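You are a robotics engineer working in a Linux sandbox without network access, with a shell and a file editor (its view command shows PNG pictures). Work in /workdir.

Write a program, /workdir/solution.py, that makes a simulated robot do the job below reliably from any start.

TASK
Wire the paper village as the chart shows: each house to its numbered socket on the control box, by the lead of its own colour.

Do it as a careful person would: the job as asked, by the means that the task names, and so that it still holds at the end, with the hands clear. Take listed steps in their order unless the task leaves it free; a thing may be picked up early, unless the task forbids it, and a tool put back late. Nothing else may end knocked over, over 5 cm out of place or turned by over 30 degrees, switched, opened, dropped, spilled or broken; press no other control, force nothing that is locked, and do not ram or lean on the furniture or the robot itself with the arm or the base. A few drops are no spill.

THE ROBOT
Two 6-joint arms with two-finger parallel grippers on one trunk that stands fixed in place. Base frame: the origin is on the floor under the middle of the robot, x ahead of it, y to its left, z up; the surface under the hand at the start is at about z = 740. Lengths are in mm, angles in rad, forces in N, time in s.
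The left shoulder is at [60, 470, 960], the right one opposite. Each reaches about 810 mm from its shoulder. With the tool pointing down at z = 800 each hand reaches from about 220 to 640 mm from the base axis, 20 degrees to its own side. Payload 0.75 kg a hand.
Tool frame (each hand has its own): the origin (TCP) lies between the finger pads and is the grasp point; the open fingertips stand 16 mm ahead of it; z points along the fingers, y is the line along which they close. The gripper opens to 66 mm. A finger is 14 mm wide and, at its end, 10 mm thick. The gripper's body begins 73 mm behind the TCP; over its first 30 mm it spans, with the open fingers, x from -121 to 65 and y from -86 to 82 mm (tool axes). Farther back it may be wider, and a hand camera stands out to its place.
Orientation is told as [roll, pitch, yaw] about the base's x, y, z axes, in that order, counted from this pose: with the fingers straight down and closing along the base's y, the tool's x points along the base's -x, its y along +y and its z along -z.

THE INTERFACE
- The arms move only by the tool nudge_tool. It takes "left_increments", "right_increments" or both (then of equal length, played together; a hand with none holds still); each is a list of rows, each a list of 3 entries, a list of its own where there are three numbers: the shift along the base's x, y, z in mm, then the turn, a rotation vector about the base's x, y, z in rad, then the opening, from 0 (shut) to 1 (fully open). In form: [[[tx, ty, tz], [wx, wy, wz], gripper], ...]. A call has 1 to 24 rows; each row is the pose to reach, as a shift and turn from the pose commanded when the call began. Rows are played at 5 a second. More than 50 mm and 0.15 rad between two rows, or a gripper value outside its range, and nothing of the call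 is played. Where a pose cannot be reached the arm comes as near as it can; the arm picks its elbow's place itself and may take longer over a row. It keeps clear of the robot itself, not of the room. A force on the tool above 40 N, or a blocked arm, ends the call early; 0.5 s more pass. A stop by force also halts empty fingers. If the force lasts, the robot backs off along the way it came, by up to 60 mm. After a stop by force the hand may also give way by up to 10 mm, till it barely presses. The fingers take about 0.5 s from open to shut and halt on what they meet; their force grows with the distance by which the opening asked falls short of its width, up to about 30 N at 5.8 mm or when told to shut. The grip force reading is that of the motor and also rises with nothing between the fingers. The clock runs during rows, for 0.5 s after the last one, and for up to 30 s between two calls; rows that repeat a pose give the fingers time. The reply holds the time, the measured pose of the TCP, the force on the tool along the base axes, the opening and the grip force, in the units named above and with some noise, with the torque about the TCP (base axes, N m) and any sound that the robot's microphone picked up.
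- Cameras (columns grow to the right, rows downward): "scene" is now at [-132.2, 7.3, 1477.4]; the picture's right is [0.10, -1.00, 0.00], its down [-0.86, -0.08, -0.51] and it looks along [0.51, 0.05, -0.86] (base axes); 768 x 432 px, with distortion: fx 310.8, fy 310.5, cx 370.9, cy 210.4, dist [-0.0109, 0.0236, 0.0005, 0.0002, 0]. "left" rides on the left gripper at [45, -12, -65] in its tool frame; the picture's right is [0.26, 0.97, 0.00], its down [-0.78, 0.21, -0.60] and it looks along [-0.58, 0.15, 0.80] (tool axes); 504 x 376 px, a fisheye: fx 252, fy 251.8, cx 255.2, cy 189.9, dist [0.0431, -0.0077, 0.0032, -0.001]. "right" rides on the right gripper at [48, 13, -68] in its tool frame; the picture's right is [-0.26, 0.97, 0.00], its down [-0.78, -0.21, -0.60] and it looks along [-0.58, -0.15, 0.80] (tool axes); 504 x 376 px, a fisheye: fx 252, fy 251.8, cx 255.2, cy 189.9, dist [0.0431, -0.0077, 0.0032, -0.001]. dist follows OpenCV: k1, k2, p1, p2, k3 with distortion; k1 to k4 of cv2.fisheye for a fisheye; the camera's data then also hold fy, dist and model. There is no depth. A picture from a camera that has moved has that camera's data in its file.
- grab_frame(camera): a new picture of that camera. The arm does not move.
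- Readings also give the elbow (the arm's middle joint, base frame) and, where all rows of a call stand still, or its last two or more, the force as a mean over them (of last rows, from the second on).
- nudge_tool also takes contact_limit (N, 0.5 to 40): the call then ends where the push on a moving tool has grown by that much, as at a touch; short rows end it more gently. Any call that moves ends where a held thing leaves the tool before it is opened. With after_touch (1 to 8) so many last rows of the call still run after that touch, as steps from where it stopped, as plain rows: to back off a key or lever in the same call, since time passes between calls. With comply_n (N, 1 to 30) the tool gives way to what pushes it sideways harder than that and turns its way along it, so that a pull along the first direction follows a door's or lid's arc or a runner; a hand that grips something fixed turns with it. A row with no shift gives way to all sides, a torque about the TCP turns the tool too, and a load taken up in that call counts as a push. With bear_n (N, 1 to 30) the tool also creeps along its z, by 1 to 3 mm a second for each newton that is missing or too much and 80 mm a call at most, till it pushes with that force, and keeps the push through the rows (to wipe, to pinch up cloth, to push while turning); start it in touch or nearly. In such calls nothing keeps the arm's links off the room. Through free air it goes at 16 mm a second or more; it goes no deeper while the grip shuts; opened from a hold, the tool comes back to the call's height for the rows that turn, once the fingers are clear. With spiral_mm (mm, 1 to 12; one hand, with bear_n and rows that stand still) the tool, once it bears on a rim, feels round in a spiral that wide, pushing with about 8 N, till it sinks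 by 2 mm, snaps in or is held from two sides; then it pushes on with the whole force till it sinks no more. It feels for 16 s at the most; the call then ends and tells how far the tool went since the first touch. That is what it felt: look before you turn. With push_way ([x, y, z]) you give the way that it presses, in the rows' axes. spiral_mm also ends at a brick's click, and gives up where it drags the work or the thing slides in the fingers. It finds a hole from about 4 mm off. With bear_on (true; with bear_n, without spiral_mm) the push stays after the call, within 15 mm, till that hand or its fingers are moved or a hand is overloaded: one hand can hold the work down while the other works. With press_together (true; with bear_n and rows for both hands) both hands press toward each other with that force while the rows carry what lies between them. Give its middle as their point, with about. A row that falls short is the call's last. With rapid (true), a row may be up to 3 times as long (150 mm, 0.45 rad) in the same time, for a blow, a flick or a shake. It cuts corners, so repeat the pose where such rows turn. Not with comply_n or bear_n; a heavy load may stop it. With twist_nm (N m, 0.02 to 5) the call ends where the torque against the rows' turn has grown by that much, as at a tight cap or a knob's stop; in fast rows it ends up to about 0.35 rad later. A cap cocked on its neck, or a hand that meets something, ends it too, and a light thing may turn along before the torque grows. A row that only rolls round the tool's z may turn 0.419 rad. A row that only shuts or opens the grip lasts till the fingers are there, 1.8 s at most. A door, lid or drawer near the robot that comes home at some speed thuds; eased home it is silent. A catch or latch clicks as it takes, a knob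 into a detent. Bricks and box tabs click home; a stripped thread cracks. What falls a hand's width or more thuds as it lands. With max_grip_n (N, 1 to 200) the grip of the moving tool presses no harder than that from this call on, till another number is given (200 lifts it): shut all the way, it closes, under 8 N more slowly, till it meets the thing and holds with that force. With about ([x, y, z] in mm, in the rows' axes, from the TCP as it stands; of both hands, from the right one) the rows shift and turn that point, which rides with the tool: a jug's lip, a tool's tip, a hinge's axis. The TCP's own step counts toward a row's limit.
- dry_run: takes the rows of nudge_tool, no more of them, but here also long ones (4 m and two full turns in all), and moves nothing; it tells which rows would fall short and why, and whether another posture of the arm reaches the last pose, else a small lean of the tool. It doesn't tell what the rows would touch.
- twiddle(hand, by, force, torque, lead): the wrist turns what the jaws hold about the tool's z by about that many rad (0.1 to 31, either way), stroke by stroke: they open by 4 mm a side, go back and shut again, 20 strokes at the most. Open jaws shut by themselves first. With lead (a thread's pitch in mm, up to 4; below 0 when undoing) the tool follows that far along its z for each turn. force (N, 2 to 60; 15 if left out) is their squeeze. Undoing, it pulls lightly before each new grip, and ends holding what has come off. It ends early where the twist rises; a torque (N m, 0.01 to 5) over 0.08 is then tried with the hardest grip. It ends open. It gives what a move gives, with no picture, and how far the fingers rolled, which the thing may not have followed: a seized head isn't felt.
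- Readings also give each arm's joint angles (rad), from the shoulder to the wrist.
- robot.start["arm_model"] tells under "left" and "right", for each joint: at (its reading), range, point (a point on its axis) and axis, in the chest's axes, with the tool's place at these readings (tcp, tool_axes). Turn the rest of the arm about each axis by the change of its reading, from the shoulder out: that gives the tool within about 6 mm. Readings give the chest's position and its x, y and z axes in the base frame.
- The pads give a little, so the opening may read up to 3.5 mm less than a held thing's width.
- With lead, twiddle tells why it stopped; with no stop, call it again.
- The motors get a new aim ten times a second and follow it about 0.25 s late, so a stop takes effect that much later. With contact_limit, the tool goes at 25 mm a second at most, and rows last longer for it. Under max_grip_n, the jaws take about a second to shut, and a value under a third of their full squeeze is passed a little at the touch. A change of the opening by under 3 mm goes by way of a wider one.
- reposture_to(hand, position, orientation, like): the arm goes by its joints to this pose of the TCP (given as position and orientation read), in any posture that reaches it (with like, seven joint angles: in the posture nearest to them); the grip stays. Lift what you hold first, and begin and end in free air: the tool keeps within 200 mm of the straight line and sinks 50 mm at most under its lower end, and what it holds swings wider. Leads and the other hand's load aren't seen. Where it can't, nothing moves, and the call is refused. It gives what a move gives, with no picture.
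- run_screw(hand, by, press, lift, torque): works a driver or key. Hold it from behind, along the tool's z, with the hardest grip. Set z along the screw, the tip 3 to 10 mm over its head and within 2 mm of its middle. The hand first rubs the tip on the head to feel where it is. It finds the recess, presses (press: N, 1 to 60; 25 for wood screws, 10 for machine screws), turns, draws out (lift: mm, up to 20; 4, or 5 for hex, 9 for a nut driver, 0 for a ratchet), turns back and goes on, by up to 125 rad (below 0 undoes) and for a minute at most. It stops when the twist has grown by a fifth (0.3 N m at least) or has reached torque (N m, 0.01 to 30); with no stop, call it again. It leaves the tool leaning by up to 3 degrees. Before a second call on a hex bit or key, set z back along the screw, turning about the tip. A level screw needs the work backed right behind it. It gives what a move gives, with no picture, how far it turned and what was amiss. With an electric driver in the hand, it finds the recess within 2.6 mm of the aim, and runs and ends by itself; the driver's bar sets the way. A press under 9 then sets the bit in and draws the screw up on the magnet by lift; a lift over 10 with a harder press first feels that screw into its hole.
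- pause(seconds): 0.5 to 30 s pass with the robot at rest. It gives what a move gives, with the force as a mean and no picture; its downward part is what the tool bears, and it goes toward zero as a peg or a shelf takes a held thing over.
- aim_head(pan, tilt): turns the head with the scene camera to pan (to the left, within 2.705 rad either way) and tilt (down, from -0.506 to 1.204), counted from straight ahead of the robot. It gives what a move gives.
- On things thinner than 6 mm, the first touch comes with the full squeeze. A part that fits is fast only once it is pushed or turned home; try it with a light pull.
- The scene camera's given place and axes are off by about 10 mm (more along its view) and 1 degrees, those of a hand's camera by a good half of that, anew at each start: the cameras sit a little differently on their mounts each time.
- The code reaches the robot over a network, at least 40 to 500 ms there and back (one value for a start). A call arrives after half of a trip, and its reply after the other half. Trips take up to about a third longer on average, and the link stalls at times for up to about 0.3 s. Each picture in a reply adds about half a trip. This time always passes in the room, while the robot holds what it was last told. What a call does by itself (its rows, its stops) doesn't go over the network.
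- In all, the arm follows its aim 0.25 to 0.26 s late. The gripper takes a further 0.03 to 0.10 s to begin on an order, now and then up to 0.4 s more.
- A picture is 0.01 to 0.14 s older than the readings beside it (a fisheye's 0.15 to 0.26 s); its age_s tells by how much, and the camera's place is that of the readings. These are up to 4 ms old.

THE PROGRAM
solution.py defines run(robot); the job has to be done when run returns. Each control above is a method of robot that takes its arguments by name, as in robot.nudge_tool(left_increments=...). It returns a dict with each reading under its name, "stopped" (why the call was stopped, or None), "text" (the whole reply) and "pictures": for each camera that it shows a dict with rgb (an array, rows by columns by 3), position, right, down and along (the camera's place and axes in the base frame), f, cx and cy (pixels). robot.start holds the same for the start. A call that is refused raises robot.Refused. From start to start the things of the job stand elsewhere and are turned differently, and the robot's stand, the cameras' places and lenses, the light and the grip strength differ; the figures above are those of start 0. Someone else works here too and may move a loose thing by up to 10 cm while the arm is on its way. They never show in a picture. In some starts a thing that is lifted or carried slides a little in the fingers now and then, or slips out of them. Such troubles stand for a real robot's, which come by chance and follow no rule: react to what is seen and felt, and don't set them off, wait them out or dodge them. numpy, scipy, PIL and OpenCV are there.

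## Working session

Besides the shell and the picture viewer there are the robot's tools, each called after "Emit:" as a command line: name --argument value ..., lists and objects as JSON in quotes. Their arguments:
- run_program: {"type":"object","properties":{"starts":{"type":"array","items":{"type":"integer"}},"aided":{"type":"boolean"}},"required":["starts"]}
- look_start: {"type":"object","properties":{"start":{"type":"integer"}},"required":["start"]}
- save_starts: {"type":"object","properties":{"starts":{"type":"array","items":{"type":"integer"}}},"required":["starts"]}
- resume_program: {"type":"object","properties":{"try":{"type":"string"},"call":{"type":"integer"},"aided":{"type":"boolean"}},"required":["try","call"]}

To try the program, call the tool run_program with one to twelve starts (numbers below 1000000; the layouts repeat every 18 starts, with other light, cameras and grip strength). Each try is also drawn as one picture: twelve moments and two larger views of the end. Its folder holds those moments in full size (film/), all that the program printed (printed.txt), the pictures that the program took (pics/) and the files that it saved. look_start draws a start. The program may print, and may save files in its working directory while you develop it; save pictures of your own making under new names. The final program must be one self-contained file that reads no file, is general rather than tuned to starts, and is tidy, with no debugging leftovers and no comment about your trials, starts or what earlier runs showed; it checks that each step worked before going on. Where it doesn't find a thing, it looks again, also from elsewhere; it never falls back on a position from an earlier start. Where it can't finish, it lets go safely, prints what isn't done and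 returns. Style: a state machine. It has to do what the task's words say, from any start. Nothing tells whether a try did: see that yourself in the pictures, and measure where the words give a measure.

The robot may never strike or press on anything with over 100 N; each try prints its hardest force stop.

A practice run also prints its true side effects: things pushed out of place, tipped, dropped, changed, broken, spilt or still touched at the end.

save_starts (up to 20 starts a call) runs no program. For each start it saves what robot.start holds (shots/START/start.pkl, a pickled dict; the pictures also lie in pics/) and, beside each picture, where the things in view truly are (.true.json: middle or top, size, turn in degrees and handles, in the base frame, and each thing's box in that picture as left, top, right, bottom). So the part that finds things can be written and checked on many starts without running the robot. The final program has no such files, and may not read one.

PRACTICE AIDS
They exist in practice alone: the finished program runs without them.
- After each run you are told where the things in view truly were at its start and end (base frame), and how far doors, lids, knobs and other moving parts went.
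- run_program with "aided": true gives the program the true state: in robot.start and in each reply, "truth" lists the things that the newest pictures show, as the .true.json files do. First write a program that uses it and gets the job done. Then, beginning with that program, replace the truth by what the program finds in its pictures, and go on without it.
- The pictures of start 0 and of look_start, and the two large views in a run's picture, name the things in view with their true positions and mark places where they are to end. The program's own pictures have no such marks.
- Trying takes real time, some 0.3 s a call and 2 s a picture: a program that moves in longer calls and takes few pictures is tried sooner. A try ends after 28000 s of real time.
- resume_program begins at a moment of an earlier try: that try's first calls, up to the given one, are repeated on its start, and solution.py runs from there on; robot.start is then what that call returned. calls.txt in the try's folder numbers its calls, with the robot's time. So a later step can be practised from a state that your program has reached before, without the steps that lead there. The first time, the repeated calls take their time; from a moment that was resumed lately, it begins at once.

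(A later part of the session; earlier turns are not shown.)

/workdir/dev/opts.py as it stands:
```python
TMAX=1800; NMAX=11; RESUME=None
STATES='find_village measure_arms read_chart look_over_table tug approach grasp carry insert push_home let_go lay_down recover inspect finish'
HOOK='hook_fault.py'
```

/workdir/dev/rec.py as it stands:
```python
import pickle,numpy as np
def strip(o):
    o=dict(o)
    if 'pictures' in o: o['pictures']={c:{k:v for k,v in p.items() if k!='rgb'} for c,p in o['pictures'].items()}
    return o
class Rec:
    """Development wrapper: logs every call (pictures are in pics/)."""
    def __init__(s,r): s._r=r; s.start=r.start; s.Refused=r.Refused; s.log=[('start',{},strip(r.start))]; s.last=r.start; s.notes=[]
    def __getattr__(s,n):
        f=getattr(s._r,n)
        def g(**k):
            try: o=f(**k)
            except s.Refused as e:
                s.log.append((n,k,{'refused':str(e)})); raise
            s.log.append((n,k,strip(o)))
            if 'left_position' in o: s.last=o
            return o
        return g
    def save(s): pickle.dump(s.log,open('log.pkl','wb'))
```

```bash
cd /workdir/dev; cat parts/p7*.py
```

```text
# ---------------------------------------------------------------- room to move

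STAND_BLOCKS = [[[-300, -900, 0], [172, 900, 835]], [[-300, -900, 0], [900, -625, 2000]],
                [[0, 400, 0], [130, 540, 1010]], [[0, -540, 0], [130, -400, 1010]]]
VILLAGE_BLOCKS = ([[[-3, -450, 0], [130, 340, 12]], [[0, -425, 0], [110, 315, 52]], [[0, -102, 0], [110, 102, 66]],
                   [[-300, 490, 0], [300, 900, 70]]]
                  + [[[8, y - 46, 0], [100, y + 46, 147]] for y in HOLE_Y[HOUSES]]
                  + [[[45, y - 20, 0], [85, y + 20, 170]] for y in HOLE_Y[HOUSES]])
HAND_BODY = np.vstack([grid([-22, 30], np.linspace(-84, 84, 9), [-73, -103]),
                       grid([50, 67], [-28, 28], [-70, -88]),
                       grid([-40, 0, 40], [-40, 40], [-150, -200]),
                       grid([-55, -120], [-21, 21], [-110]), grid([-97], [-21, 21], [-98])])
BODY_MARGIN = 5.0


def hand_points(opening):
    """Points on the hand's surface in the tool frame, and the margin that each is given."""
    fingers = [[sx * (7 + 0.3 * back), sy * (opening / 2 + 9 + 0.3 * back), 16 - back]
               for back in (0, 10, 20, 32, 50) for sx in (-1, 1) for sy in (-1, 1)]
    return np.vstack([fingers, HAND_BODY]), np.r_[np.zeros(len(fingers)), np.full(len(HAND_BODY), BODY_MARGIN)]


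def distance_to(blocks, points):
    x, y, z = np.moveaxis(points, -1, 0)
    return np.min([np.maximum(np.maximum(np.maximum(x0 - x, x - x1), np.maximum(y0 - y, y - y1)),
                              np.maximum(z0 - z, z - z1)) for (x0, y0, z0), (x1, y1, z1) in blocks], axis=0)


class Room:
    """What the hands have to keep clear of: the village with its seated plugs, the table and the robot's stand."""

    def __init__(self, village, seated):
        self.village = village
        self.blocks = VILLAGE_BLOCKS + [[HOLES[hole] - [44, 9, 9], HOLES[hole] + [0, 9, 9]] for hole in seated]

    def clearance(self, poses, opening):
        tcp, tool = frame_of(poses)
        points, margins = hand_points(opening)
        points = tcp[..., None, :] + points @ transposed(tool)
        distance = np.minimum(distance_to(self.blocks, to_village(self.village, points)),
                              distance_to(STAND_BLOCKS, points))
        over_table = np.where(margins > 0, points[..., 2] - TABLE_Z - 10, np.inf)
        return (np.minimum(distance, over_table) - margins).min(-1)

    def allows(self, arm, poses, opening, margin=0.0):
        return arm.reaches(poses) & (self.clearance(poses, opening) > margin)

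    def way(self, arm, goal):
        """The corners of the best way from the hand's pose to the goal, over the leads; None if there is none."""
        start, goal = arm.pose(), arm.unwound(goal)
        opening = max(arm.opening, arm.width)
        middle = self.village[0] - TABLE_DEPTH / 2
        allowed = min(0, self.clearance(np.array([start, goal]), opening).min()) - 2
        close_by = np.linalg.norm((goal - start)[:2]) < 40 and abs(goal[3] - start[3]) < 0.45
        heights = (0, 860, 950) if close_by else (860, 900, 950)
        best, least = None, np.inf
        for height, pull_start, pull_goal in product(heights, (0, 0.3, 0.7), (0, 0.3, 0.7)):
            corners = [np.r_[end[0] + pull * (middle - end[0]), end[1], max(end[2], height), end[3:]]
                       for end, pull in ((start, pull_start), (goal, pull_goal))]
            poses = route([start, *corners, goal], 15)
            clearance = self.clearance(poses, opening)
            cost = len(poses) + 0.3 * np.maximum(25 - clearance, 0).sum() + 20 * (~arm.reaches(poses)).sum()
            if clearance.min() > allowed and cost < least:
                best, least = [*corners, goal], cost
        return best


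# ---------------------------------------------------------------- poses for picking and plugging

PICK_OPENING = 24.0
HOVER = 45.0
LIFT = 80.0
DRAW_DEPTHS = np.array([90.0, 130.0, 170.0, 210.0])
PLUG_STANCES = np.radians(grid(np.arange(5, 36, 5), np.arange(-20, 21, 5)))
CABLE_STANCES = np.radians([[5, 0], [20, 0], [5, -10], [5, 10]])
ROLLS = np.radians([0, -5, 5, -10, 10, -15, 15, -20, 20, -25, 25, -30, 30])
DETOUR_COST = 20.0


def pick_pose(centre, yaw, stance, above):
    """The pose with the fingers astride a lying plug, so many mm above where their tips meet the table.

    A stance is the lean and the roll of the hand.
    """
    yaw, lean, roll = np.broadcast_arrays(yaw, stance[..., 0], stance[..., 1])
    depth = (5 * np.cos(lean) + 7 * np.sin(lean)) * np.cos(roll) + 13 * np.abs(np.sin(roll))
    rise = depth - (LYING_Z - TABLE_Z) + above
    upward = UP - np.tan(roll)[..., None] * heading(yaw + np.pi / 2)
    point = centre - BEHIND_CENTRE * heading(yaw) + rise[..., None] * upward
    return np.concatenate([point, np.stack([yaw, lean, roll], -1)], -1)


def can_pick(room, arm, centre, yaw, stance, margin=0.0):
    return np.all([room.allows(arm, pick_pose(centre, yaw, stance, above), PICK_OPENING, margin)
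                   for above in (0, HOVER / 2, HOVER)], axis=0)


def plug_pose(village, hole, held_at, lean, roll, offset):
    """The pose that brings the held plug in line with the hole, this far from its seat in the village's axes."""
    pose = np.r_[from_village(village, HOLES[hole] - [PLUG_HALF, 0, 0] + offset), village[3], lean, roll]
    return shifted(pose, frame_of(pose)[1] @ (GRASP - held_at))


def roll_for(room, arm, hole, held_at, lean):
    """The least roll with which the arm can seat the plug, or None."""
    poses = np.array([[plug_pose(room.village, hole, held_at, lean, roll, [-gap, 0, 0]) for gap in (2, 30)]
                      for roll in ROLLS])
    possible = room.allows(arm, poses, 14).all(1)
    return ROLLS[possible.argmax()] if possible.any() else None


def usual_roll(room, arm, hole, lean):
    return roll_for(room, arm, hole, Hold(lean).centre, lean)


def room_for_fingers(table, colour, centres, yaws):
    """The least distance from where the fingers and the plug would be to a lead of another colour."""
    along, across = grid([-10, -3, 4], [-13, -6, 0, 6, 13]).T[..., None]
    yaws = np.asarray(yaws)[..., None]
    points = centres[..., None, :] + along * heading(yaws) + across * heading(yaws + np.pi / 2)
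    return table.room_at(colour, points).min(-1)


def crowding(table, colour, points, yaws):
    """The cost of gripping a cable here, where another lead could be caught: the more so before a seated plug."""
    to_seat = cdist(points, table.seats).min(1, initial=np.inf)
    return 2 * np.maximum(9 - room_for_fingers(table, colour, points, yaws), 0) + np.maximum(75 - to_seat, 0)


class Pick:
    """The best way for one arm to pick up a plug for a hole: straight to it, or only to a better place."""

    def __init__(self, room, arm, plug, hole, margin=0.0):
        self.arm, self.plug, self.hole, self.colour = arm, plug, hole, plug.colour
        leans, rolls = np.degrees(PLUG_STANCES.T)
        costs = ((leans - 25) / 10) ** 2 + (rolls / 8) ** 2
        costs[~can_pick(room, arm, plug.centre, plug.yaw, PLUG_STANCES, margin)] = np.inf
        detours = np.full(len(costs), DETOUR_COST)
        for lean in np.unique(leans[np.isfinite(costs)]):
            roll = usual_roll(room, arm, hole, np.radians(lean))
            if roll is not None:
                detours[leans == lean] = (np.degrees(roll) / 12) ** 2
        best = (costs + detours).argmin()
        self.stance, self.cost = PLUG_STANCES[best], costs[best] + detours[best]

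    def pose(self, above):
        return pick_pose(self.plug.centre, self.plug.yaw, self.stance, above)


class Nudge:
    """The best way for one arm to grip a plug that sits in its hole, so as to push it home."""

    def __init__(self, room, arm, colour, hole, gap):
        self.arm, self.colour, self.hole, self.gap = arm, colour, hole, gap
        self.cost, self.lean = np.inf, None
        for lean in np.radians([25, 30, 20, 35, 15, 40]):
            roll = usual_roll(room, arm, hole, lean)
            if roll is not None and abs(roll) < self.cost:
                self.cost, self.lean = abs(roll), lean


def draws(village, points, plugs, anchors):
    """Places to take each point of a cable to, and their costs.

    The plugs, trailing behind, should come well into the open, and a seated end must be left slack.
    """
    lengths = lengths_along(points, np.vstack([plugs, anchors]))[..., None]
    targets = points[:, None] * LEFT + grid(village[0] - DRAW_DEPTHS, np.arange(-180, 181, 60), [LYING_Z])
    costs = np.linalg.norm(targets - points[:, None], axis=2) / 100
    for plug, length in zip(plugs, lengths):
        drawn = np.maximum(np.linalg.norm(targets + LIFT * UP - plug, axis=2) - length, 0)
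        ends = to_village(village, plug + drawn[..., None] * unit(targets - plug))
        astray = ((ends[..., 0] + TABLE_DEPTH / 2) / 35) ** 2 + np.maximum(abs(ends[..., 1] - MIDDLE_Y) - 330, 0) / 20
        costs += (astray + np.maximum(60 - drawn, 0) / 6 + ((length - 110) / 80) ** 2) / len(plugs)
    for anchor, length in zip(anchors, lengths[len(plugs):]):
        slack = np.minimum(length, LEAD_LENGTH - lengths[0]) - 20
        for places in (points[:, None], targets):
            costs += np.maximum(np.linalg.norm(places + LIFT * UP - anchor, axis=2) - slack, 0) / 2
    return targets, costs


class Tug:
    """The best way for one arm to draw plugs that can't be picked up into the open by their cable."""

    def __init__(self, room, arm, table, colour, cable, plugs, anchors, shunned):
        self.arm, self.colour, self.cost = arm, colour, np.inf
        points, yaws, doubts = cable
        targets, costs = draws(room.village, points, plugs, anchors)
        yaws = np.array([yaws, yaws + np.pi])
        grips = crowding(table, colour, points, yaws) + (points[:, 2] - LYING_Z) / 25 + 5 * doubts
        grips += 8 * (cdist(points, shunned) < 25).sum(1)
        totals = []
        for extra, stance in enumerate(CABLE_STANCES):
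            twist = np.abs(arm.solve(pick_pose(points, yaws, stance, 0))[0][..., 5] - arm.joints[5])
            possible = can_pick(room, arm, points, yaws, stance, 3.0)
            totals.append(costs + np.where(possible, grips + 2 * extra + 0.3 * twist, np.inf)[..., None])
        totals = np.array(totals)
        best_first = np.argsort(totals, axis=None)[:min(np.isfinite(totals).sum(), 500)]
        for stance, way, point, target in zip(*np.unravel_index(best_first, totals.shape)):
            self.stance, self.yaw = CABLE_STANCES[stance], yaws[way, point]
            self.point, self.target = points[point], targets[point, target]
            if room.allows(arm, route(self.path(), 25), PICK_OPENING).all():
                self.cost = totals[stance, way, point, target]
                break

    def pose(self, above):
        return pick_pose(self.point, self.yaw, self.stance, above)

    def path(self):
        top = self.pose(max(LIFT + LYING_Z - self.point[2], 30))
        return [top, *(pick_pose(self.target, self.yaw, self.stance, above) for above in (LIFT, 28))]
```

```bash
cd /workdir/dev; cat parts/p8*.py | head -420
```

```text
# ---------------------------------------------------------------- the job

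MOST_ROUNDS = 70
MOST_HINDRANCES = 20
ROW_LIMIT = 24
SEAT_GAP = 4.0
DOUBTFUL_GAP = {hole: 1.6 if hole in HOUSES else 1.1 for hole in HOUSES + SOCKETS}
FREE = np.zeros(3)
PUSH_PROFILE = np.array([0.3, 0.5, 0.7, 0.9, 1.0, 1.0, 1.0, 0.7, 0.4, 0.1])
LOOKOUTS = ((-130, 220, 1030, -15, -11, 0), (-60, 260, 980, 10, -15, 0), (-130, 260, 1000, 15, -32, 0),
            (-100, 140, 940, 0, -8, 0))


def degrees_pose(x, y, z, yaw, lean, roll):
    return np.r_[x, y, z, np.radians([yaw, lean, roll])]


class Hindered(Exception):
    """A motion was stopped, or there is no way for it."""


class Wiring:
    """The state machine. Each state is a method that returns the next state, or None at the end."""

    def __init__(self, robot):
        self.robot = robot
        self.arms = [Arm(side, robot.start) for side in SIDES]
        self.views = []
        self.village = None
        self.wanted = {}
        self.seated = set()
        self.heard = set()
        self.inspected = False
        self.counts = Counter()
        self.bad_places = {colour: np.zeros((0, 3)) for colour in COLOURS}
        self.table = self.step = self.hold = None

    def run(self):
        state = self.find_village
        while state:
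            try:
                state = state()
            except (Hindered, self.robot.Refused) as trouble:
                print("hindered:", trouble)
                self.counts["hindrances"] += 1
                state = self.recover if self.counts["hindrances"] < MOST_HINDRANCES + 5 else self.report

    # ------------------------------------------------------------ moving and looking

    @property
    def room(self):
        return Room(self.village, self.seated)

    def send(self, rows):
        reply = self.robot.nudge_tool(**{arm.side + "_increments": rows[arm] for arm in rows})
        self.heard.update(re.findall(r"snap|pop", " ".join(re.findall(r"heard:.*", reply["text"]))))
        for arm in self.arms:
            arm.read(reply)
        if reply["stopped"]:
            for arm in rows:
                arm.note_stop()
            raise Hindered(reply["stopped"])

    def move(self, corners, pace=35, bearing=FREE):
        """Move these arms together, each through its corners, by at most pace mm a row."""
        if not corners:
            return
        paths = {arm: route([arm.origin(), *map(arm.unwound, poses)], pace) for arm, poses in corners.items()}
        rows = np.arange(max(map(len, paths.values())) + 1)
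        for part in np.array_split(rows, -(-len(rows) // ROW_LIMIT)):
            self.send({arm: arm.rows(path[np.minimum(part, len(path) - 1)], bearing, 0.0)
                       for arm, path in paths.items()})

    def travel(self, goals, pace=35):
        ways = {arm: self.room.way(arm, goal) for arm, goal in goals.items()
                if np.abs((arm.pose() - arm.unwound(goal)) * [1, 1, 1, 100, 100, 100]).max() > 8}
        if any(way is None for way in ways.values()):
            raise Hindered("no free way")
        self.move(ways, pace)

    def settle(self, arm, pose, tolerance):
        for _ in range(3):
            if np.abs(arm.pose() - pose)[:3].max() < tolerance:
                break
            self.move({arm: [pose]}, 15)

    def set_fingers(self, arm, opening):
        arm.opening = opening
        self.send({arm: [[[0, 0, 0], [0, 0, 0], opening / FULL_OPENING]] * 2})

    def look(self, arm):
        return View(arm, self.robot.grab_frame(camera=arm.side)["pictures"][arm.side])

    def look_and_adjust(self, arm):
        view = self.look(arm)
        view.holes = match_holes(view, self.village, 12)
        view.note_holes()
        if view.holes:
            self.village = adjust(self.arms, self.village)
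            view.update()
        return view

    def look_for_plugs(self, arm, colour):
        view = self.look_and_adjust(arm)
        table = Table(self.village, self.seated, [colour])
        table.add(view)
        return table.plugs(colour)

    def beside(self, x, y, z, yaw, lean, roll):
        """For both arms, poses mirrored about the middle of the row of houses; x and y count from there."""
        poses = {}
        for arm in self.arms:
            for further in range(0, 200, 15):
                place = [x, MIDDLE_Y + arm.sign * (y + further), z - TABLE_Z]
                poses[arm] = degrees_pose(*from_village(self.village, np.array(place)),
                                          arm.sign * yaw, lean, arm.sign * roll)
                if arm.reaches(poses[arm]):
                    break
        return poses

    def make_room(self, arm, places):
        """Park the other arm clear of the places where this one is going to work."""
        for other, perch in self.beside(*LOOKOUTS[0]).items():
            if other is not arm:
                perch[1] = other.sign * max(other.sign * perch[1], *(other.sign * place[1] + 260 for place in places))
                self.travel({other: perch})

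    def holding(self):
        return not isinstance(self.step, Tug) and self.step.arm.opening == 0 and 8 < self.step.arm.width < 14.5

    def shun(self, place):
        self.bad_places[self.step.colour] = np.vstack([self.bad_places[self.step.colour], place])

    def setback(self, what):
        print(f"{self.step.colour} lead: {what}")
        self.counts[self.step.colour] += 1

    # ------------------------------------------------------------ states: getting to know the scene

    def find_village(self):
        again = self.counts["surveys"]
        self.counts["surveys"] += 1
        if again > 2:
            return self.finish
        for arm in self.arms:
            arm.forget_corrections()
        self.views = [View(arm, self.robot.start["pictures"][arm.side]) for arm in self.arms]
        for x, y, z, lean in ((400, 0, 990, 55), (360, 0, 900, 40), (330, -70, 920, 35), (330, 70, 920, 35)):
            self.move({arm: [degrees_pose(x, y + arm.sign * (130 + 30 * again) - 30, z, 0, lean - 8 * again, 0)]
                       for arm in self.arms})
            for arm in self.arms:
                view = self.look(arm)
                view.holes = match_row_of_holes(view)
                self.views.append(view)
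            if z < 950 and all(any(view.holes for view in self.views if view.arm is arm) for arm in self.arms):
                break
        best = max(self.views, key=lambda view: len(view.holes))
        if not best.holes:
            return self.find_village
        places = best.on_plane(np.array(list(best.holes.values())), (TABLE_Z + HOLE_Z) * UP, UP)
        guess = np.r_[(places - HOLES[list(best.holes)]).mean(0), 0.0]
        self.village = calibrate(self.arms, self.views, guess)
        return self.measure_arms

    def measure_arms(self):
        for place in ((-110, 260, 850, -25, 22, 8), (-110, 190, 830, 40, 25, -15), (-110, 250, 815, 70, 12, -20),
                      (-130, 270, 900, 0, 5, 10)):
            self.travel(self.beside(*place))
            self.views += [self.look(arm) for arm in self.arms]
        self.village = calibrate(self.arms, self.views, self.village)
        for arm in self.arms:
            if len(arm.sightings) < 10:
                return self.find_village
            arm.white = white_of([view for view in self.views if view.arm is arm], self.village)
        return self.read_chart

    def read_chart(self):
        for place in (None, (-90, 130, 1010, 0, 60, 0), (-60, 240, 1040, -15, 50, 0), (-130, 170, 960, 15, 55, 0)):
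            if place:
                self.travel(self.beside(*place))
                self.views += [self.look_and_adjust(arm) for arm in self.arms]
            houses = house_colours(self.views, self.village)
            readings = Counter(tuple(row) for row in (chart_colours(view, self.village) for view in self.views) if row)
            if houses and readings:
                sockets = readings.most_common(1)[0][0]
                self.wanted = dict(zip(HOUSES + SOCKETS, houses + list(sockets)))
                print("houses:", *houses, "- sockets 1 to 5:", *sockets)
                self.views = []
                return self.look_over_table
        return self.find_village

    # ------------------------------------------------------------ states: what to do next

    def holes_of(self, colour, seated):
        return [hole for hole in self.wanted if self.wanted[hole] == colour and (hole in self.seated) == seated]

    def look_over_table(self):
        self.step = None
        self.counts["rounds"] += 1
        if "pop" in self.heard or len(self.seated) == len(HOLES):
            return self.inspect
        if self.counts["rounds"] > MOST_ROUNDS:
            return self.finish
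        loose = Counter(colour for hole, colour in self.wanted.items() if hole not in self.seated)
        begun = {colour for colour in loose if loose[colour] == 1}
        self.table = Table(self.village, self.seated, begun if begun and not self.counts["searches"] else loose)
        for place in LOOKOUTS:
            self.travel(self.beside(*place))
            for arm in self.arms:
                self.table.add(self.look(arm))
            found = {colour: self.table.plugs(colour)[:loose[colour]] for colour in self.table.colours}
            picks = {plug: self.picks_of(plug, plugs) for plugs in found.values() for plug in plugs}
            if sum(plug.likeness > 0.54 and bool(picks[plug]) for plug in picks) == sum(map(loose.get, found)):
                break
        for colour, plugs in found.items():
            found[colour] = [plug for plug in plugs if picks[plug] or plug.likeness > 0.5]
        if any(not found[colour] for colour in begun) and not self.inspected:
            return self.inspect
        self.step = self.choose_step(found, picks)
        if self.step:
            self.inspected = False
            return self.approach if isinstance(self.step, Pick) else self.tug
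        self.counts["searches"] += 1
        return self.inspect if self.counts["searches"] < 5 else self.finish

    def choose_step(self, found, picks):
        """Free the plugs that can't be picked up, then take the leads in turn from the village outward."""
        steps = []
        for colour, plugs in found.items():
            stuck = [plug.centre for plug in plugs if not picks[plug]]
            anchors = from_village(self.village, HOLES[self.holes_of(colour, True)])
            unseen = 2 - len(anchors) - len(plugs)
            rank = 4 * self.counts[colour] + 15 * unseen - 60 * len(anchors) - 20 * bool(stuck)
            steps += [(rank + min(self.village[0] - plug.centre[0] for plug in plugs) / 6 + pick.cost / 3, pick)
                      for plug in plugs for pick in picks[plug]]
            if not plugs and self.inspected:
                stuck, rank = self.table.far_end(colour, anchors), rank + 100
            if stuck:
                cable = self.table.cable(colour)
                tugs = [Tug(self.room, arm, self.table, colour, cable, np.array(stuck), anchors,
                            self.bad_places[colour]) for arm in self.arms]
                steps += [(rank + 10 * self.counts[colour, "tugs"] - 5 + min(tug.cost, 200) / 10, tug)
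                          for tug in tugs if np.isfinite(tug.cost)]
        return min(steps, key=lambda entry: entry[0])[1] if steps else None

    def picks_of(self, plug, plugs):
        """The possible picks of this plug; their cost includes the ways of the whole lead and the crowding."""
        tries = (np.linalg.norm(self.bad_places[plug.colour] - plug.centre, axis=1) < 25).sum()
        holes = self.holes_of(plug.colour, False)
        places = dict(zip(holes, from_village(self.village, HOLES[holes])))
        picks = []
        for arm, hole in product(self.arms, holes if tries < 2 else []):
            pick = Pick(self.room, arm, plug, hole, 1.5)
            pick.cost += np.linalg.norm(plug.centre - places[hole]) / 15
            pick.cost += 2.5 * max(0, 7 - room_for_fingers(self.table, plug.colour, plug.centre, plug.yaw))
            for other, other_hole in product(set(plugs) - {plug}, set(holes) - {hole}):
                pick.cost += np.linalg.norm(other.centre - places[other_hole]) / 15
                pick.cost += max(0, np.linalg.norm(other.centre - places[hole]) - LEAD_LENGTH) / 5
            if np.isfinite(pick.cost):
                picks.append(pick)
        return picks

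    # ------------------------------------------------------------ states: one plug

    def touch_down(self):
        """From above the step's place, set the fingertips lightly on the table and shut them."""
        step, arm = self.step, self.step.arm
        self.move({arm: [step.pose(25), step.pose(11)]}, 15)
        self.settle(arm, step.pose(11), 3.0)
        for above in (-2.5, -5.5, -8.5):
            self.move({arm: [step.pose(above)]}, 6, -UP)
            if arm.load > 5.5:
                break
        if arm.load > 15:
            self.send({arm: arm.rows([arm.origin()] * 2, -UP, 10 - arm.load)})
        self.set_fingers(arm, 0)

    def tug(self):
        step, arm = self.step, self.step.arm
        self.counts[step.colour, "tugs"] += 1
        self.shun(step.point)
        self.make_room(arm, [step.point, step.target])
        arm.opening = PICK_OPENING
        self.travel({arm: step.pose(HOVER)})
        view = self.look_and_adjust(arm)
        self.table.add(view)
        points, yaws, doubts = self.table.cable(step.colour, [view])
        yaws = np.full_like(yaws, step.yaw)
        misses = np.linalg.norm(points - step.point, axis=1) + 4 * doubts
        near = (misses < 22) & can_pick(self.room, arm, points, yaws, step.stance)
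        if near.any():
            step.point = points[near][(misses + crowding(self.table, step.colour, points, yaws))[near].argmin()]
        self.touch_down()
        if arm.width > 0.5:
            self.move({arm: step.path()}, 20)
        else:
            self.setback("cable not gripped")
        self.set_fingers(arm, PICK_OPENING)
        return self.look_over_table

    def approach(self):
        arm, colour, hole = self.step.arm, self.step.colour, self.step.hole
        self.make_room(arm, [self.step.plug.centre, from_village(self.village, HOLES[hole])])
        arm.opening = PICK_OPENING
        for _ in range(3):
            expected = self.step.plug
            self.travel({arm: self.step.pose(HOVER)})
            plugs = self.look_for_plugs(arm, colour)
            plug = min(plugs, key=lambda plug: expected.off_sight(plug.centre), default=None)
            if plug is None or np.linalg.norm(plug.centre - expected.centre) > 130:
                break
            plug.meet(expected)
            self.step = Pick(self.room, arm, plug, hole)
            if np.isinf(self.step.cost):
                break
            if np.linalg.norm(plug.centre - expected.centre) < 20 and abs(wrap(plug.yaw - expected.yaw)) < 0.3:
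                return self.grasp
        self.setback("no plug where it can be picked up")
        self.shun(expected.centre)
        return self.look_over_table

    def grasp(self):
        step, arm = self.step, self.step.arm
        self.touch_down()
        if not self.holding():
            self.setback("plug not gripped")
            self.shun(step.plug.centre)
            self.set_fingers(arm, PICK_OPENING)
            self.move({arm: [step.pose(HOVER)]}, 15)
            return self.look_over_table
        self.move({arm: [step.pose(HOVER)]}, 15)
        self.hold = Hold(step.stance[0])
        self.hold.measure(self.look(arm), step.colour)
        return self.carry if self.can_seat() else self.lay_down

    def seating_roll(self):
        return roll_for(self.room, self.step.arm, self.step.hole, self.hold.centre, self.hold.lean)

    def can_seat(self):
        return self.holding() and self.hold.is_sound() and self.seating_roll() is not None

    def at_hole(self, gap, aside=0.0, above=0.0):
        return plug_pose(self.village, self.step.hole, self.hold.centre, self.hold.lean, self.seating_roll(),
                         [-gap, aside, above])

    def gap(self):
        """By how many mm the held plug is short of its seat."""
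        return (self.at_hole(0) - self.step.arm.pose())[:3] @ heading(self.village[3])

    def press(self, gaps, forces, aside, above):
        """Bring the held plug to these gaps, a row for each, bearing toward the hole with these forces."""
        arm, seat = self.step.arm, self.at_hole(0, aside, above)
        path = np.array([shifted(seat, -gap * heading(self.village[3])) for gap in gaps])
        try:
            self.send({arm: arm.rows(path, heading(self.village[3]), forces)})
        except Hindered as stop:
            print("push ended early:", stop)

    def push(self, aside=0.0, above=0.0):
        """Push the held plug home if its pin has found the hole. Returns whether it snapped in."""
        self.heard.discard("snap")
        for force, inside in ((12, PIN - 0.5), (20, PIN - 2.5)):
            if self.holding() and self.gap() < inside and "snap" not in self.heard:
                self.press([5, 3, 1, 0, 0, 0, 0, 0, 0, 0], force * PUSH_PROFILE, aside, above)
        return "snap" in self.heard

    def carry(self):
        self.travel({self.step.arm: self.at_hole(PIN + 24, above=20)}, 25)
        return self.insert

    def insert(self):
        step, arm = self.step, self.step.arm
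        for aside, above in ((0, 0), (0, 0), (1.5, 1), (-1.5, 1), (0, -1.5), (0, 2.5)):
            self.move({arm: [self.at_hole(PIN + 16, above=-3)]}, 12)
            self.hold.measure(self.look_and_adjust(arm), step.colour)
            if not self.can_seat():
                break
            for gap in (PIN + 9, PIN + 3):
                self.move({arm: [self.at_hole(gap, aside, above)]}, 8)
            self.press([11, 9.5, 8, 6.5, 6.5, 6.5], [0, 0, 1.5, 3, 3, 3], aside, above)
            if self.push(aside, above) or self.gap() < 1.5 or not self.holding():
                return self.let_go
            self.move({arm: [self.at_hole(PIN + 22)]}, 8)
        self.setback("plug didn't go in")
        return self.lay_down

    def push_home(self):
        """Grip a plug that stands out from its seat, and push it in."""
        step, arm = self.step, self.step.arm
        self.counts[step.hole, "pushes"] += 1
        self.hold = Hold(step.lean)
        goal = self.at_hole(step.gap)
        over = shifted(goal, -HOVER * frame_of(goal)[1][:, 2])
        self.make_room(arm, [goal])
        arm.opening = PICK_OPENING
        self.travel({arm: over})
        self.settle(arm, over, 3.0)
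        self.move({arm: [goal]}, 10)
        self.settle(arm, goal, 2.0)
        self.set_fingers(arm, 0)
        if self.push() or self.gap() < 4 or not self.holding():
            return self.let_go
        self.move({arm: [self.at_hole(PIN + 22)]}, 8)
        return self.insert

    def let_go(self):
        step, arm = self.step, self.step.arm
        self.set_fingers(arm, 20)
        self.move({arm: [shifted(arm.pose(), -35 * arm.frame()[1][:, 2])]}, 12)
        gap = gap_of([self.look(arm)], self.village, step.hole, step.colour)
        if gap is None or gap > SEAT_GAP:
            self.setback("plug not seen in its seat")
            return self.inspect
        self.seated.add(step.hole)
        return self.look_over_table

    def lay_down(self):
        """Lay the held plug on a free place from which it is easy to pick up for its hole."""
```

```bash
cd /workdir/dev; cat parts/p8*.py | tail -n +420; cat hook_fault.py; cat brief.sh; cat trace.py; diff -r parts_021 parts | head -200
```

```text
        """Lay the held plug on a free place from which it is easy to pick up for its hole."""
        step, arm, room = self.step, self.step.arm, self.room
        if not self.holding():
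            self.setback("plug lost")
            self.set_fingers(arm, PICK_OPENING)
            return self.inspect
        spots = grid(self.village[0] - np.arange(70, TABLE_DEPTH - 55, 12), self.village[1] + np.arange(-440, 340, 25),
                     [LYING_Z], np.radians([-70, -35, 0, 35, 70]))
        centres, yaws = spots[:, :3], spots[:, 3]
        here = arm.pose()
        costs = np.linalg.norm(centres - here[:3], axis=1) / 50 + np.abs(wrap(yaws - here[3]))
        costs += 1.5 * np.maximum(14 - room_for_fingers(self.table, step.colour, centres, yaws), 0)
        costs += 4 * (np.linalg.norm(centres[:, None] - self.bad_places[step.colour], axis=2) < 40).sum(1)
        for anchor in from_village(self.village, HOLES[self.holes_of(step.colour, True)]):
            costs += np.maximum(np.linalg.norm(centres - anchor, axis=1) - 400, 0)
        usual, stance = np.radians([25, 0]), np.array([np.clip(here[4], 0.1, 0.7), 0.0])
        takers = [can_pick(room, other, centres, yaws + turned, usual, 5.0) for other in self.arms
                  if usual_roll(room, other, step.hole, usual[0]) is not None for turned in (-0.25, 0.25)]
        costs += 100 * ~np.reshape(takers, (-1, 2, len(costs))).all(1).any(0)
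        costs += 1000 * ~can_pick(room, arm, centres, yaws, stance)
        centre, yaw = centres[costs.argmin()], yaws[costs.argmin()]
        if isinstance(step, Pick):
            self.shun(step.plug.centre)
        self.travel({arm: pick_pose(centre - 20 * heading(yaw), yaw, stance, HOVER)}, 25)
        self.move({arm: [pick_pose(centre, yaw, stance, 2)]}, 10, -UP)
        self.set_fingers(arm, PICK_OPENING)
        self.move({arm: [pick_pose(centre, yaw, stance, HOVER)]}, 15)
        return self.look_over_table

    # ------------------------------------------------------------ states: troubles and the end

    def recover(self):
        """After a stop: back off, lay down what is held, and see what still holds."""
        step = self.step
        if step:
            self.counts[step.colour] += 1
            if self.holding() and self.counts["hindrances"] % 3:
                pose = step.arm.pose()
                self.move({step.arm: [shifted(pose, 10 * UP - 25 * heading(pose[3]))]}, 8)
                return self.lay_down
            self.set_fingers(step.arm, PICK_OPENING)
        self.move({arm: [shifted(arm.pose(), -35 * arm.frame()[1][:, 2])] for arm in self.arms
                   if arm.pose()[2] < TABLE_Z + 200}, 12)
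        if self.counts["hindrances"] > MOST_HINDRANCES:
            return self.finish
        return self.inspect if self.wanted else self.find_village

    def inspect(self):
        """See anew which plugs are seated, and whether one has to be pushed home."""
        self.step = None
        self.heard.clear()
        self.inspected = True
        views = []
        for place in ((-30, 290, 930, 0, 0, 0), (-30, 130, 930, 0, 0, 0), (-90, 220, 890, 0, 15, 0)):
            self.travel(self.beside(*place))
            views += [self.look(arm) for arm in self.arms]
        gaps = {hole: gap_of(views, self.village, hole, colour) for hole, colour in self.wanted.items()}
        gaps = {hole: gap for hole, gap in gaps.items() if gap is not None}
        self.seated = {hole for hole in gaps if gaps[hole] <= SEAT_GAP}
        for hole in sorted(gaps, key=gaps.get, reverse=True):
            pushes = self.counts[hole, "pushes"]
            if gaps[hole] > DOUBTFUL_GAP[hole] + 0.6 * pushes and pushes < 5:
                room = Room(self.village, self.seated - {hole})
                nudges = [Nudge(room, arm, self.wanted[hole], hole, gaps[hole]) for arm in self.arms]
                self.step = min(nudges, key=lambda nudge: nudge.cost - nudge.arm.sign * HOLE_Y[hole] / 1e4)
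                if np.isfinite(self.step.cost):
                    self.seated.discard(hole)
                    return self.push_home
        return self.finish if len(self.seated) == len(HOLES) else self.look_over_table

    def finish(self):
        self.step = None
        if self.wanted:
            self.travel(self.beside(*LOOKOUTS[0]))
        return self.report

    def report(self):
        if not self.wanted:
            print("not done: couldn't make out the village and its chart; nothing is wired")
        elif len(self.seated) == len(HOLES):
            print("done: every house is wired to its socket")
        for hole in sorted(set(self.wanted) - self.seated):
            place = "its house" if hole in HOUSES else f"socket {SOCKETS.index(hole) + 1}"
            print(f"not done: the {self.wanted[hole]} lead isn't plugged into {place}")
        return None


def run(robot):
    Wiring(robot).run()
def hook(job,r,T):
    """Drop the held plug on purpose at awkward places, to practise the recoveries."""
    rng=np.random.default_rng(int(abs(r.start['left_position'][0]*1000+r.start['right_position'][1]*10)))
    kinds=list(rng.permutation(['hang','top','face','mid']))[:3]; when=sorted(rng.choice([1,3,5,7,9],3,replace=False)); carry=job.carry
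    def faulty():
        n=len(job.seated); arm=job.step.arm
        if when and n>=when[0] and job.holes_of(job.step.colour,True):
            when.pop(0); k=kinds.pop(0); a=from_village(job.village,HOLES[job.holes_of(job.step.colour,True)[0]]); y=np.clip(a[1]+np.clip(arm.pose()[1]-a[1],-130,130),-330,230); f=job.village[0]; lean=arm.pose()[4]
            goal={'hang':np.r_[f-290,y,800,np.clip(arm.pose()[3],-1.4,1.4),0.1,0],'top':np.r_[f+12,job.village[1]+np.clip(y-job.village[1],-60,60),830,0,lean,0],
                  'face':np.r_[f-28,a[1]+np.sign(y-a[1])*45,810,0,lean,0],'mid':np.r_[f-120,y,880,0.5,lean,0]}[k]
            try: job.travel({arm:goal},25)
            except Hindered as e: T('!! fault failed',k,e); return carry()
            job.set_fingers(arm,24.); print('FAULT',k,job.step.colour); job.move({arm:[shifted(arm.pose(),60*UP)]},15); return job.look_over_table
        return carry()
    job.carry=faulty
#!/bin/sh
# short form of a trace
grep -E "== (approach|tug|grasp|lay_down|push_home|recover|inspect|finish)|hold |press |seat |!!|stopp|pop" $1/trace.txt | grep -v houses: | cut -c1-${2:-150}

# ---- development trace (not part of the final program)
import sys,time,pickle,traceback; sys.path.insert(0,'/workdir/dev')
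from rec import Rec
np.set_printoptions(suppress=True,precision=1,linewidth=200)
exec(open('/workdir/dev/opts.py').read())
class Enough(Exception): pass
def run(robot):
    r=Rec(robot)
    if RESUME:
        import glob
        run_='/workdir/runs/'+RESUME[0]; L=pickle.load(open(run_+'/log.pkl','rb')); S=pickle.load(open(run_+'/snaps.pkl','rb')); now=r.start; r.start=L[0][2]; r.log[0]=('start',{},L[0][2])
    job=Wiring(r)
    if RESUME:
        F=dict(zip([i for i,l in enumerate(L) if l[0]=='grab_frame'],[f for f in sorted(glob.glob(run_+'/pics/*.png')) if '/000_' not in f]))
        A={a.side:a for a in job.arms}; sn=[s for s in S if s[1]=='read_chart'][0]; V=[]
        for a,e in zip(job.arms,sn[3]): a.errors=e
        for i in F:
            if i<=sn[0]:
                side=L[i][1]['camera']; p=dict(L[i][2]['pictures'][side]); p['rgb']=cv2.imread(F[i])[:,:,::-1]; V.append(View(A[side],p)); V[-1].holes=match_holes(V[-1],sn[2],8)
        job.village=calibrate(job.arms,V,sn[2]); last=[l[2] for l in L[:RESUME[1]+1] if 'left_position' in l[2]][-1]
        for a,w in zip(job.arms,sn[4]): a.white=w; a.read(last); a.aim=a.pose(); a.opening=24.
        job.wanted=dict(zip(HOUSES+SOCKETS,'red yellow blue green pink yellow green pink red blue'.split())); job.find_village=lambda: job.inspect; r.last=last
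    pass; f=open('trace.txt','w'); snaps=[]
    D=np.array([1,1,1,57.3,57.3,57.3])
    def T(*a): print('%d t%.0f'%(len(r.log)-1,r.last['time']),*a,file=f,flush=True)
    g=globals(); oprint=print
    def truth(c):
        tr=r.log[-1][2].get('truth',[]); return ' '.join('(%d,%d,%d|%d)'%(*t['centre'],t.get('tilt')) for t in tr if t['name']==c+' plug')
    def state(n):
        o=getattr(job,n)
        def w():
            s=job.step
            if r.last['time']>TMAX or (n=='look_over_table' and len(job.seated)>=NMAX): raise Enough()
            d=''
            if isinstance(s,Pick) and n in('approach','grasp'): d='%s %s hole %d %s yaw %.0f L%.2f stance %s cost %.1f'%(s.arm.side,s.colour,s.hole,s.plug.centre,np.degrees(s.plug.yaw),s.plug.likeness,np.degrees(s.stance),s.cost)
            if n=='push_home': d='%s %s hole %d gap %.1f'%(s.arm.side,s.colour,s.hole,s.gap); oprint(len(r.log)-1,'push_home',d)
            if n=='tug': d='%s %s %s yaw %.0f -> %s stance %s cost %.1f'%(s.arm.side,s.colour,s.point,np.degrees(s.yaw),s.target[:2],np.degrees(s.stance),s.cost)
            T('==',n,d,'cpu %.0f'%time.process_time())
            snaps.append((len(r.log)-1,n,None if job.village is None else job.village.copy(),[a.errors.copy() for a in job.arms],[a.white for a in job.arms],set(job.seated)))
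            if n=='read_chart': T(job.village*[1,1,1,57.3],[(len(a.sightings),a.errors*np.r_[[57.3]*6,1,1,1,[57.3]*3]) for a in job.arms])
            if n in('approach','tug'): T('   plugs',' '.join('%s(%d,%d,%d|%d %.2f)'%(p.colour[0],*p.centre[:2],p.centre[2]-746,np.degrees(p.yaw),p.likeness) for c in COLOURS for p in job.table.plugs(c)))
            return o()
        setattr(job,n,w)
    for n in [n for n in STATES.split() if hasattr(job,n)]: state(n)
    osend=job.send
    def send(rows):
        try: osend(rows)
        finally:
          o=r.last
          for a,p in rows.items():
            e=a.pose()-a.aim; e[3:]=wrap(e[3:])
            T('  ',a.side[0],len(p),a.aim*D,'e',e*D,'F',np.array(o.get(a.side+'_mean force',o[a.side+'_wrist_force'])),'w',a.width,*[l for l in o['text'].split('\n') if not l.startswith(('left_','right_','chest','head ','time','left j','right j','stops so'))])
    job.send=send
    op=job.press
    def press(gaps,forces,*a): op(gaps,forces,*a); T('   press',max(forces),'gap %.1f'%job.gap(),a)
    job.press=press
    oh=Hold.measure
    def hi(s,v,c): oh(s,v,c); T('   hold',s.offsets*[1,1,1,57.3],'lean %.0f L%.2f'%(np.degrees(s.lean),s.likeness),'holes',list(map(int,v.holes)),truth(c))
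    Hold.measure=hi
    os_=gap_of
    def so(v,vil,h,c):
        x=os_(v,vil,h,c)
        if job.step: T('   seat',h,c,'gap',x,truth(c))
        elif x is not None: T('   ins',h,c,'gap',x)
        return x
    g['gap_of']=so
    def pr(*a,**k):
        if 'file' in k: return oprint(*a,**k)
        if a[0]!='houses:' or ' '.join(a[1:6]+a[7:])!='red yellow blue green pink yellow green pink red blue': oprint(len(r.log)-1,*[str(x)[:70] for x in a])
        T('!!',*a)
    g['print']=pr
    if HOOK: exec(open('/workdir/dev/'+HOOK).read(),g); g['hook'](job,r,T)
    try: job.run()
    except Enough: print('cut',sorted(job.seated))
    except Exception: print(traceback.format_exc()[-900:])
    finally: r.save(); pickle.dump(snaps,open('snaps.pkl','wb')); print('rounds',job.counts['rounds'],'t',r.last['time'],'cpu %.0f'%time.process_time())
diff -r parts_021/p3_see.py parts/p3_see.py
6a7
> MIDDLE_Y = HOLE_Y[[0, -1]].mean()
diff -r parts_021/p5_plug.py parts/p5_plug.py
210a211,212
>         found = found[found[:, 4].argsort()]
>         found = found[np.unique(found[:, :3] // 6, axis=0, return_index=True)[1]]
diff -r parts_021/p7_room.py parts/p7_room.py
73a74,75
> LIFT = 80.0
> DRAW_DEPTHS = np.array([90.0, 130.0, 170.0, 210.0])
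161a164,183
> def draws(village, points, plugs, anchors):
>     """Places to take each point of a cable to, and their costs.
> 
>     The plugs, trailing behind, should come well into the open, and a seated end must be left slack.
>     """
>     lengths = lengths_along(points, np.vstack([plugs, anchors]))[..., None]
>     targets = points[:, None] * LEFT + grid(village[0] - DRAW_DEPTHS, np.arange(-180, 181, 60), [LYING_Z])
>     costs = np.linalg.norm(targets - points[:, None], axis=2) / 100
>     for plug, length in zip(plugs, lengths):
>         drawn = np.maximum(np.linalg.norm(targets + LIFT * UP - plug, axis=2) - length, 0)
>         ends = to_village(village, plug + drawn[..., None] * unit(targets - plug))
>         astray = ((ends[..., 0] + TABLE_DEPTH / 2) / 35) ** 2 + np.maximum(abs(ends[..., 1] - MIDDLE_Y) - 330, 0) / 20
>         costs += (astray + np.maximum(60 - drawn, 0) / 6 + ((length - 110) / 80) ** 2) / len(plugs)
>     for anchor, length in zip(anchors, lengths[len(plugs):]):
>         slack = np.minimum(length, LEAD_LENGTH - lengths[0]) - 20
>         for places in (points[:, None], targets):
>             costs += np.maximum(np.linalg.norm(places + LIFT * UP - anchor, axis=2) - slack, 0) / 2
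>     return targets, costs
> 
> 
165,166d186
<     LIFT = 80.0
< 
170,184c190,194
<         lengths = np.tile(lengths_along(points, np.vstack([plugs, anchors])), 2)
<         to_plugs, to_anchors = lengths[:len(plugs)], lengths[len(plugs):]
<         points, yaws = np.vstack([points, points]), np.r_[yaws, yaws + np.pi]
<         targets = points + 60 * unit(points[:, None] - plugs + 1e-6).mean(1)
<         front = room.village[0]
<         pull = 180 * np.sign(front - TABLE_DEPTH / 2 - plugs[:, 0].mean())
<         targets[:, 0] = np.clip(targets[:, 0] + pull, front - TABLE_DEPTH + 60, front - 90)
<         targets[:, 2] = LYING_Z
<         costs = (((to_plugs - 140) / 70) ** 2).mean(0) + (points[:, 2] - LYING_Z) / 25 + 5 * np.tile(doubts, 2)
<         costs += np.maximum(100 - np.linalg.norm(targets - points, axis=1), 0) / 10
<         costs += crowding(table, colour, points, yaws)
<         costs += 8 * (cdist(points, shunned) < 25).sum(1)
<         for anchor, length in zip(anchors, to_anchors):
<             slack = np.minimum(length, LEAD_LENGTH - to_plugs[0]) - 30
<             costs += np.maximum(np.linalg.norm(targets - anchor, axis=1) - slack, 0) / 8
---
>         targets, costs = draws(room.village, points, plugs, anchors)
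>         yaws = np.array([yaws, yaws + np.pi])
>         grips = crowding(table, colour, points, yaws) + (points[:, 2] - LYING_Z) / 25 + 5 * doubts
>         grips += 8 * (cdist(points, shunned) < 25).sum(1)
>         totals = []
185a196
>             twist = np.abs(arm.solve(pick_pose(points, yaws, stance, 0))[0][..., 5] - arm.joints[5])
187,193c198,206
<             possible &= room.allows(arm, pick_pose(targets, yaws, stance, 20), PICK_OPENING)
<             twist = np.abs(arm.solve(pick_pose(points, yaws, stance, 0))[0][:, 5] - arm.joints[5])
<             total = np.r_[np.where(possible, costs + 2 * extra + 0.3 * twist, np.inf), np.inf]
<             i = total.argmin()
<             if total[i] < self.cost:
<                 self.cost, self.point, self.target, self.yaw = total[i], points[i], targets[i], yaws[i]
<                 self.stance = stance
---
>             totals.append(costs + np.where(possible, grips + 2 * extra + 0.3 * twist, np.inf)[..., None])
>         totals = np.array(totals)
>         best_first = np.argsort(totals, axis=None)[:min(np.isfinite(totals).sum(), 500)]
>         for stance, way, point, target in zip(*np.unravel_index(best_first, totals.shape)):
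>             self.stance, self.yaw = CABLE_STANCES[stance], yaws[way, point]
>             self.point, self.target = points[point], targets[point, target]
>             if room.allows(arm, route(self.path(), 25), PICK_OPENING).all():
>                 self.cost = totals[stance, way, point, target]
>                 break
199,200c212,213
<         top = self.pose(max(self.LIFT + LYING_Z - self.point[2], 30))
<         return [top, *(pick_pose(self.target, self.yaw, self.stance, above) for above in (self.LIFT, 28))]
---
>         top = self.pose(max(LIFT + LYING_Z - self.point[2], 30))
>         return [top, *(pick_pose(self.target, self.yaw, self.stance, above) for above in (LIFT, 28))]
diff -r parts_021/p8_job.py parts/p8_job.py
116c116
<                 place = [x, HOLE_Y[[0, -1]].mean() + arm.sign * (y + further), z - TABLE_Z]
---
>                 place = [x, MIDDLE_Y + arm.sign * (y + further), z - TABLE_Z]
```

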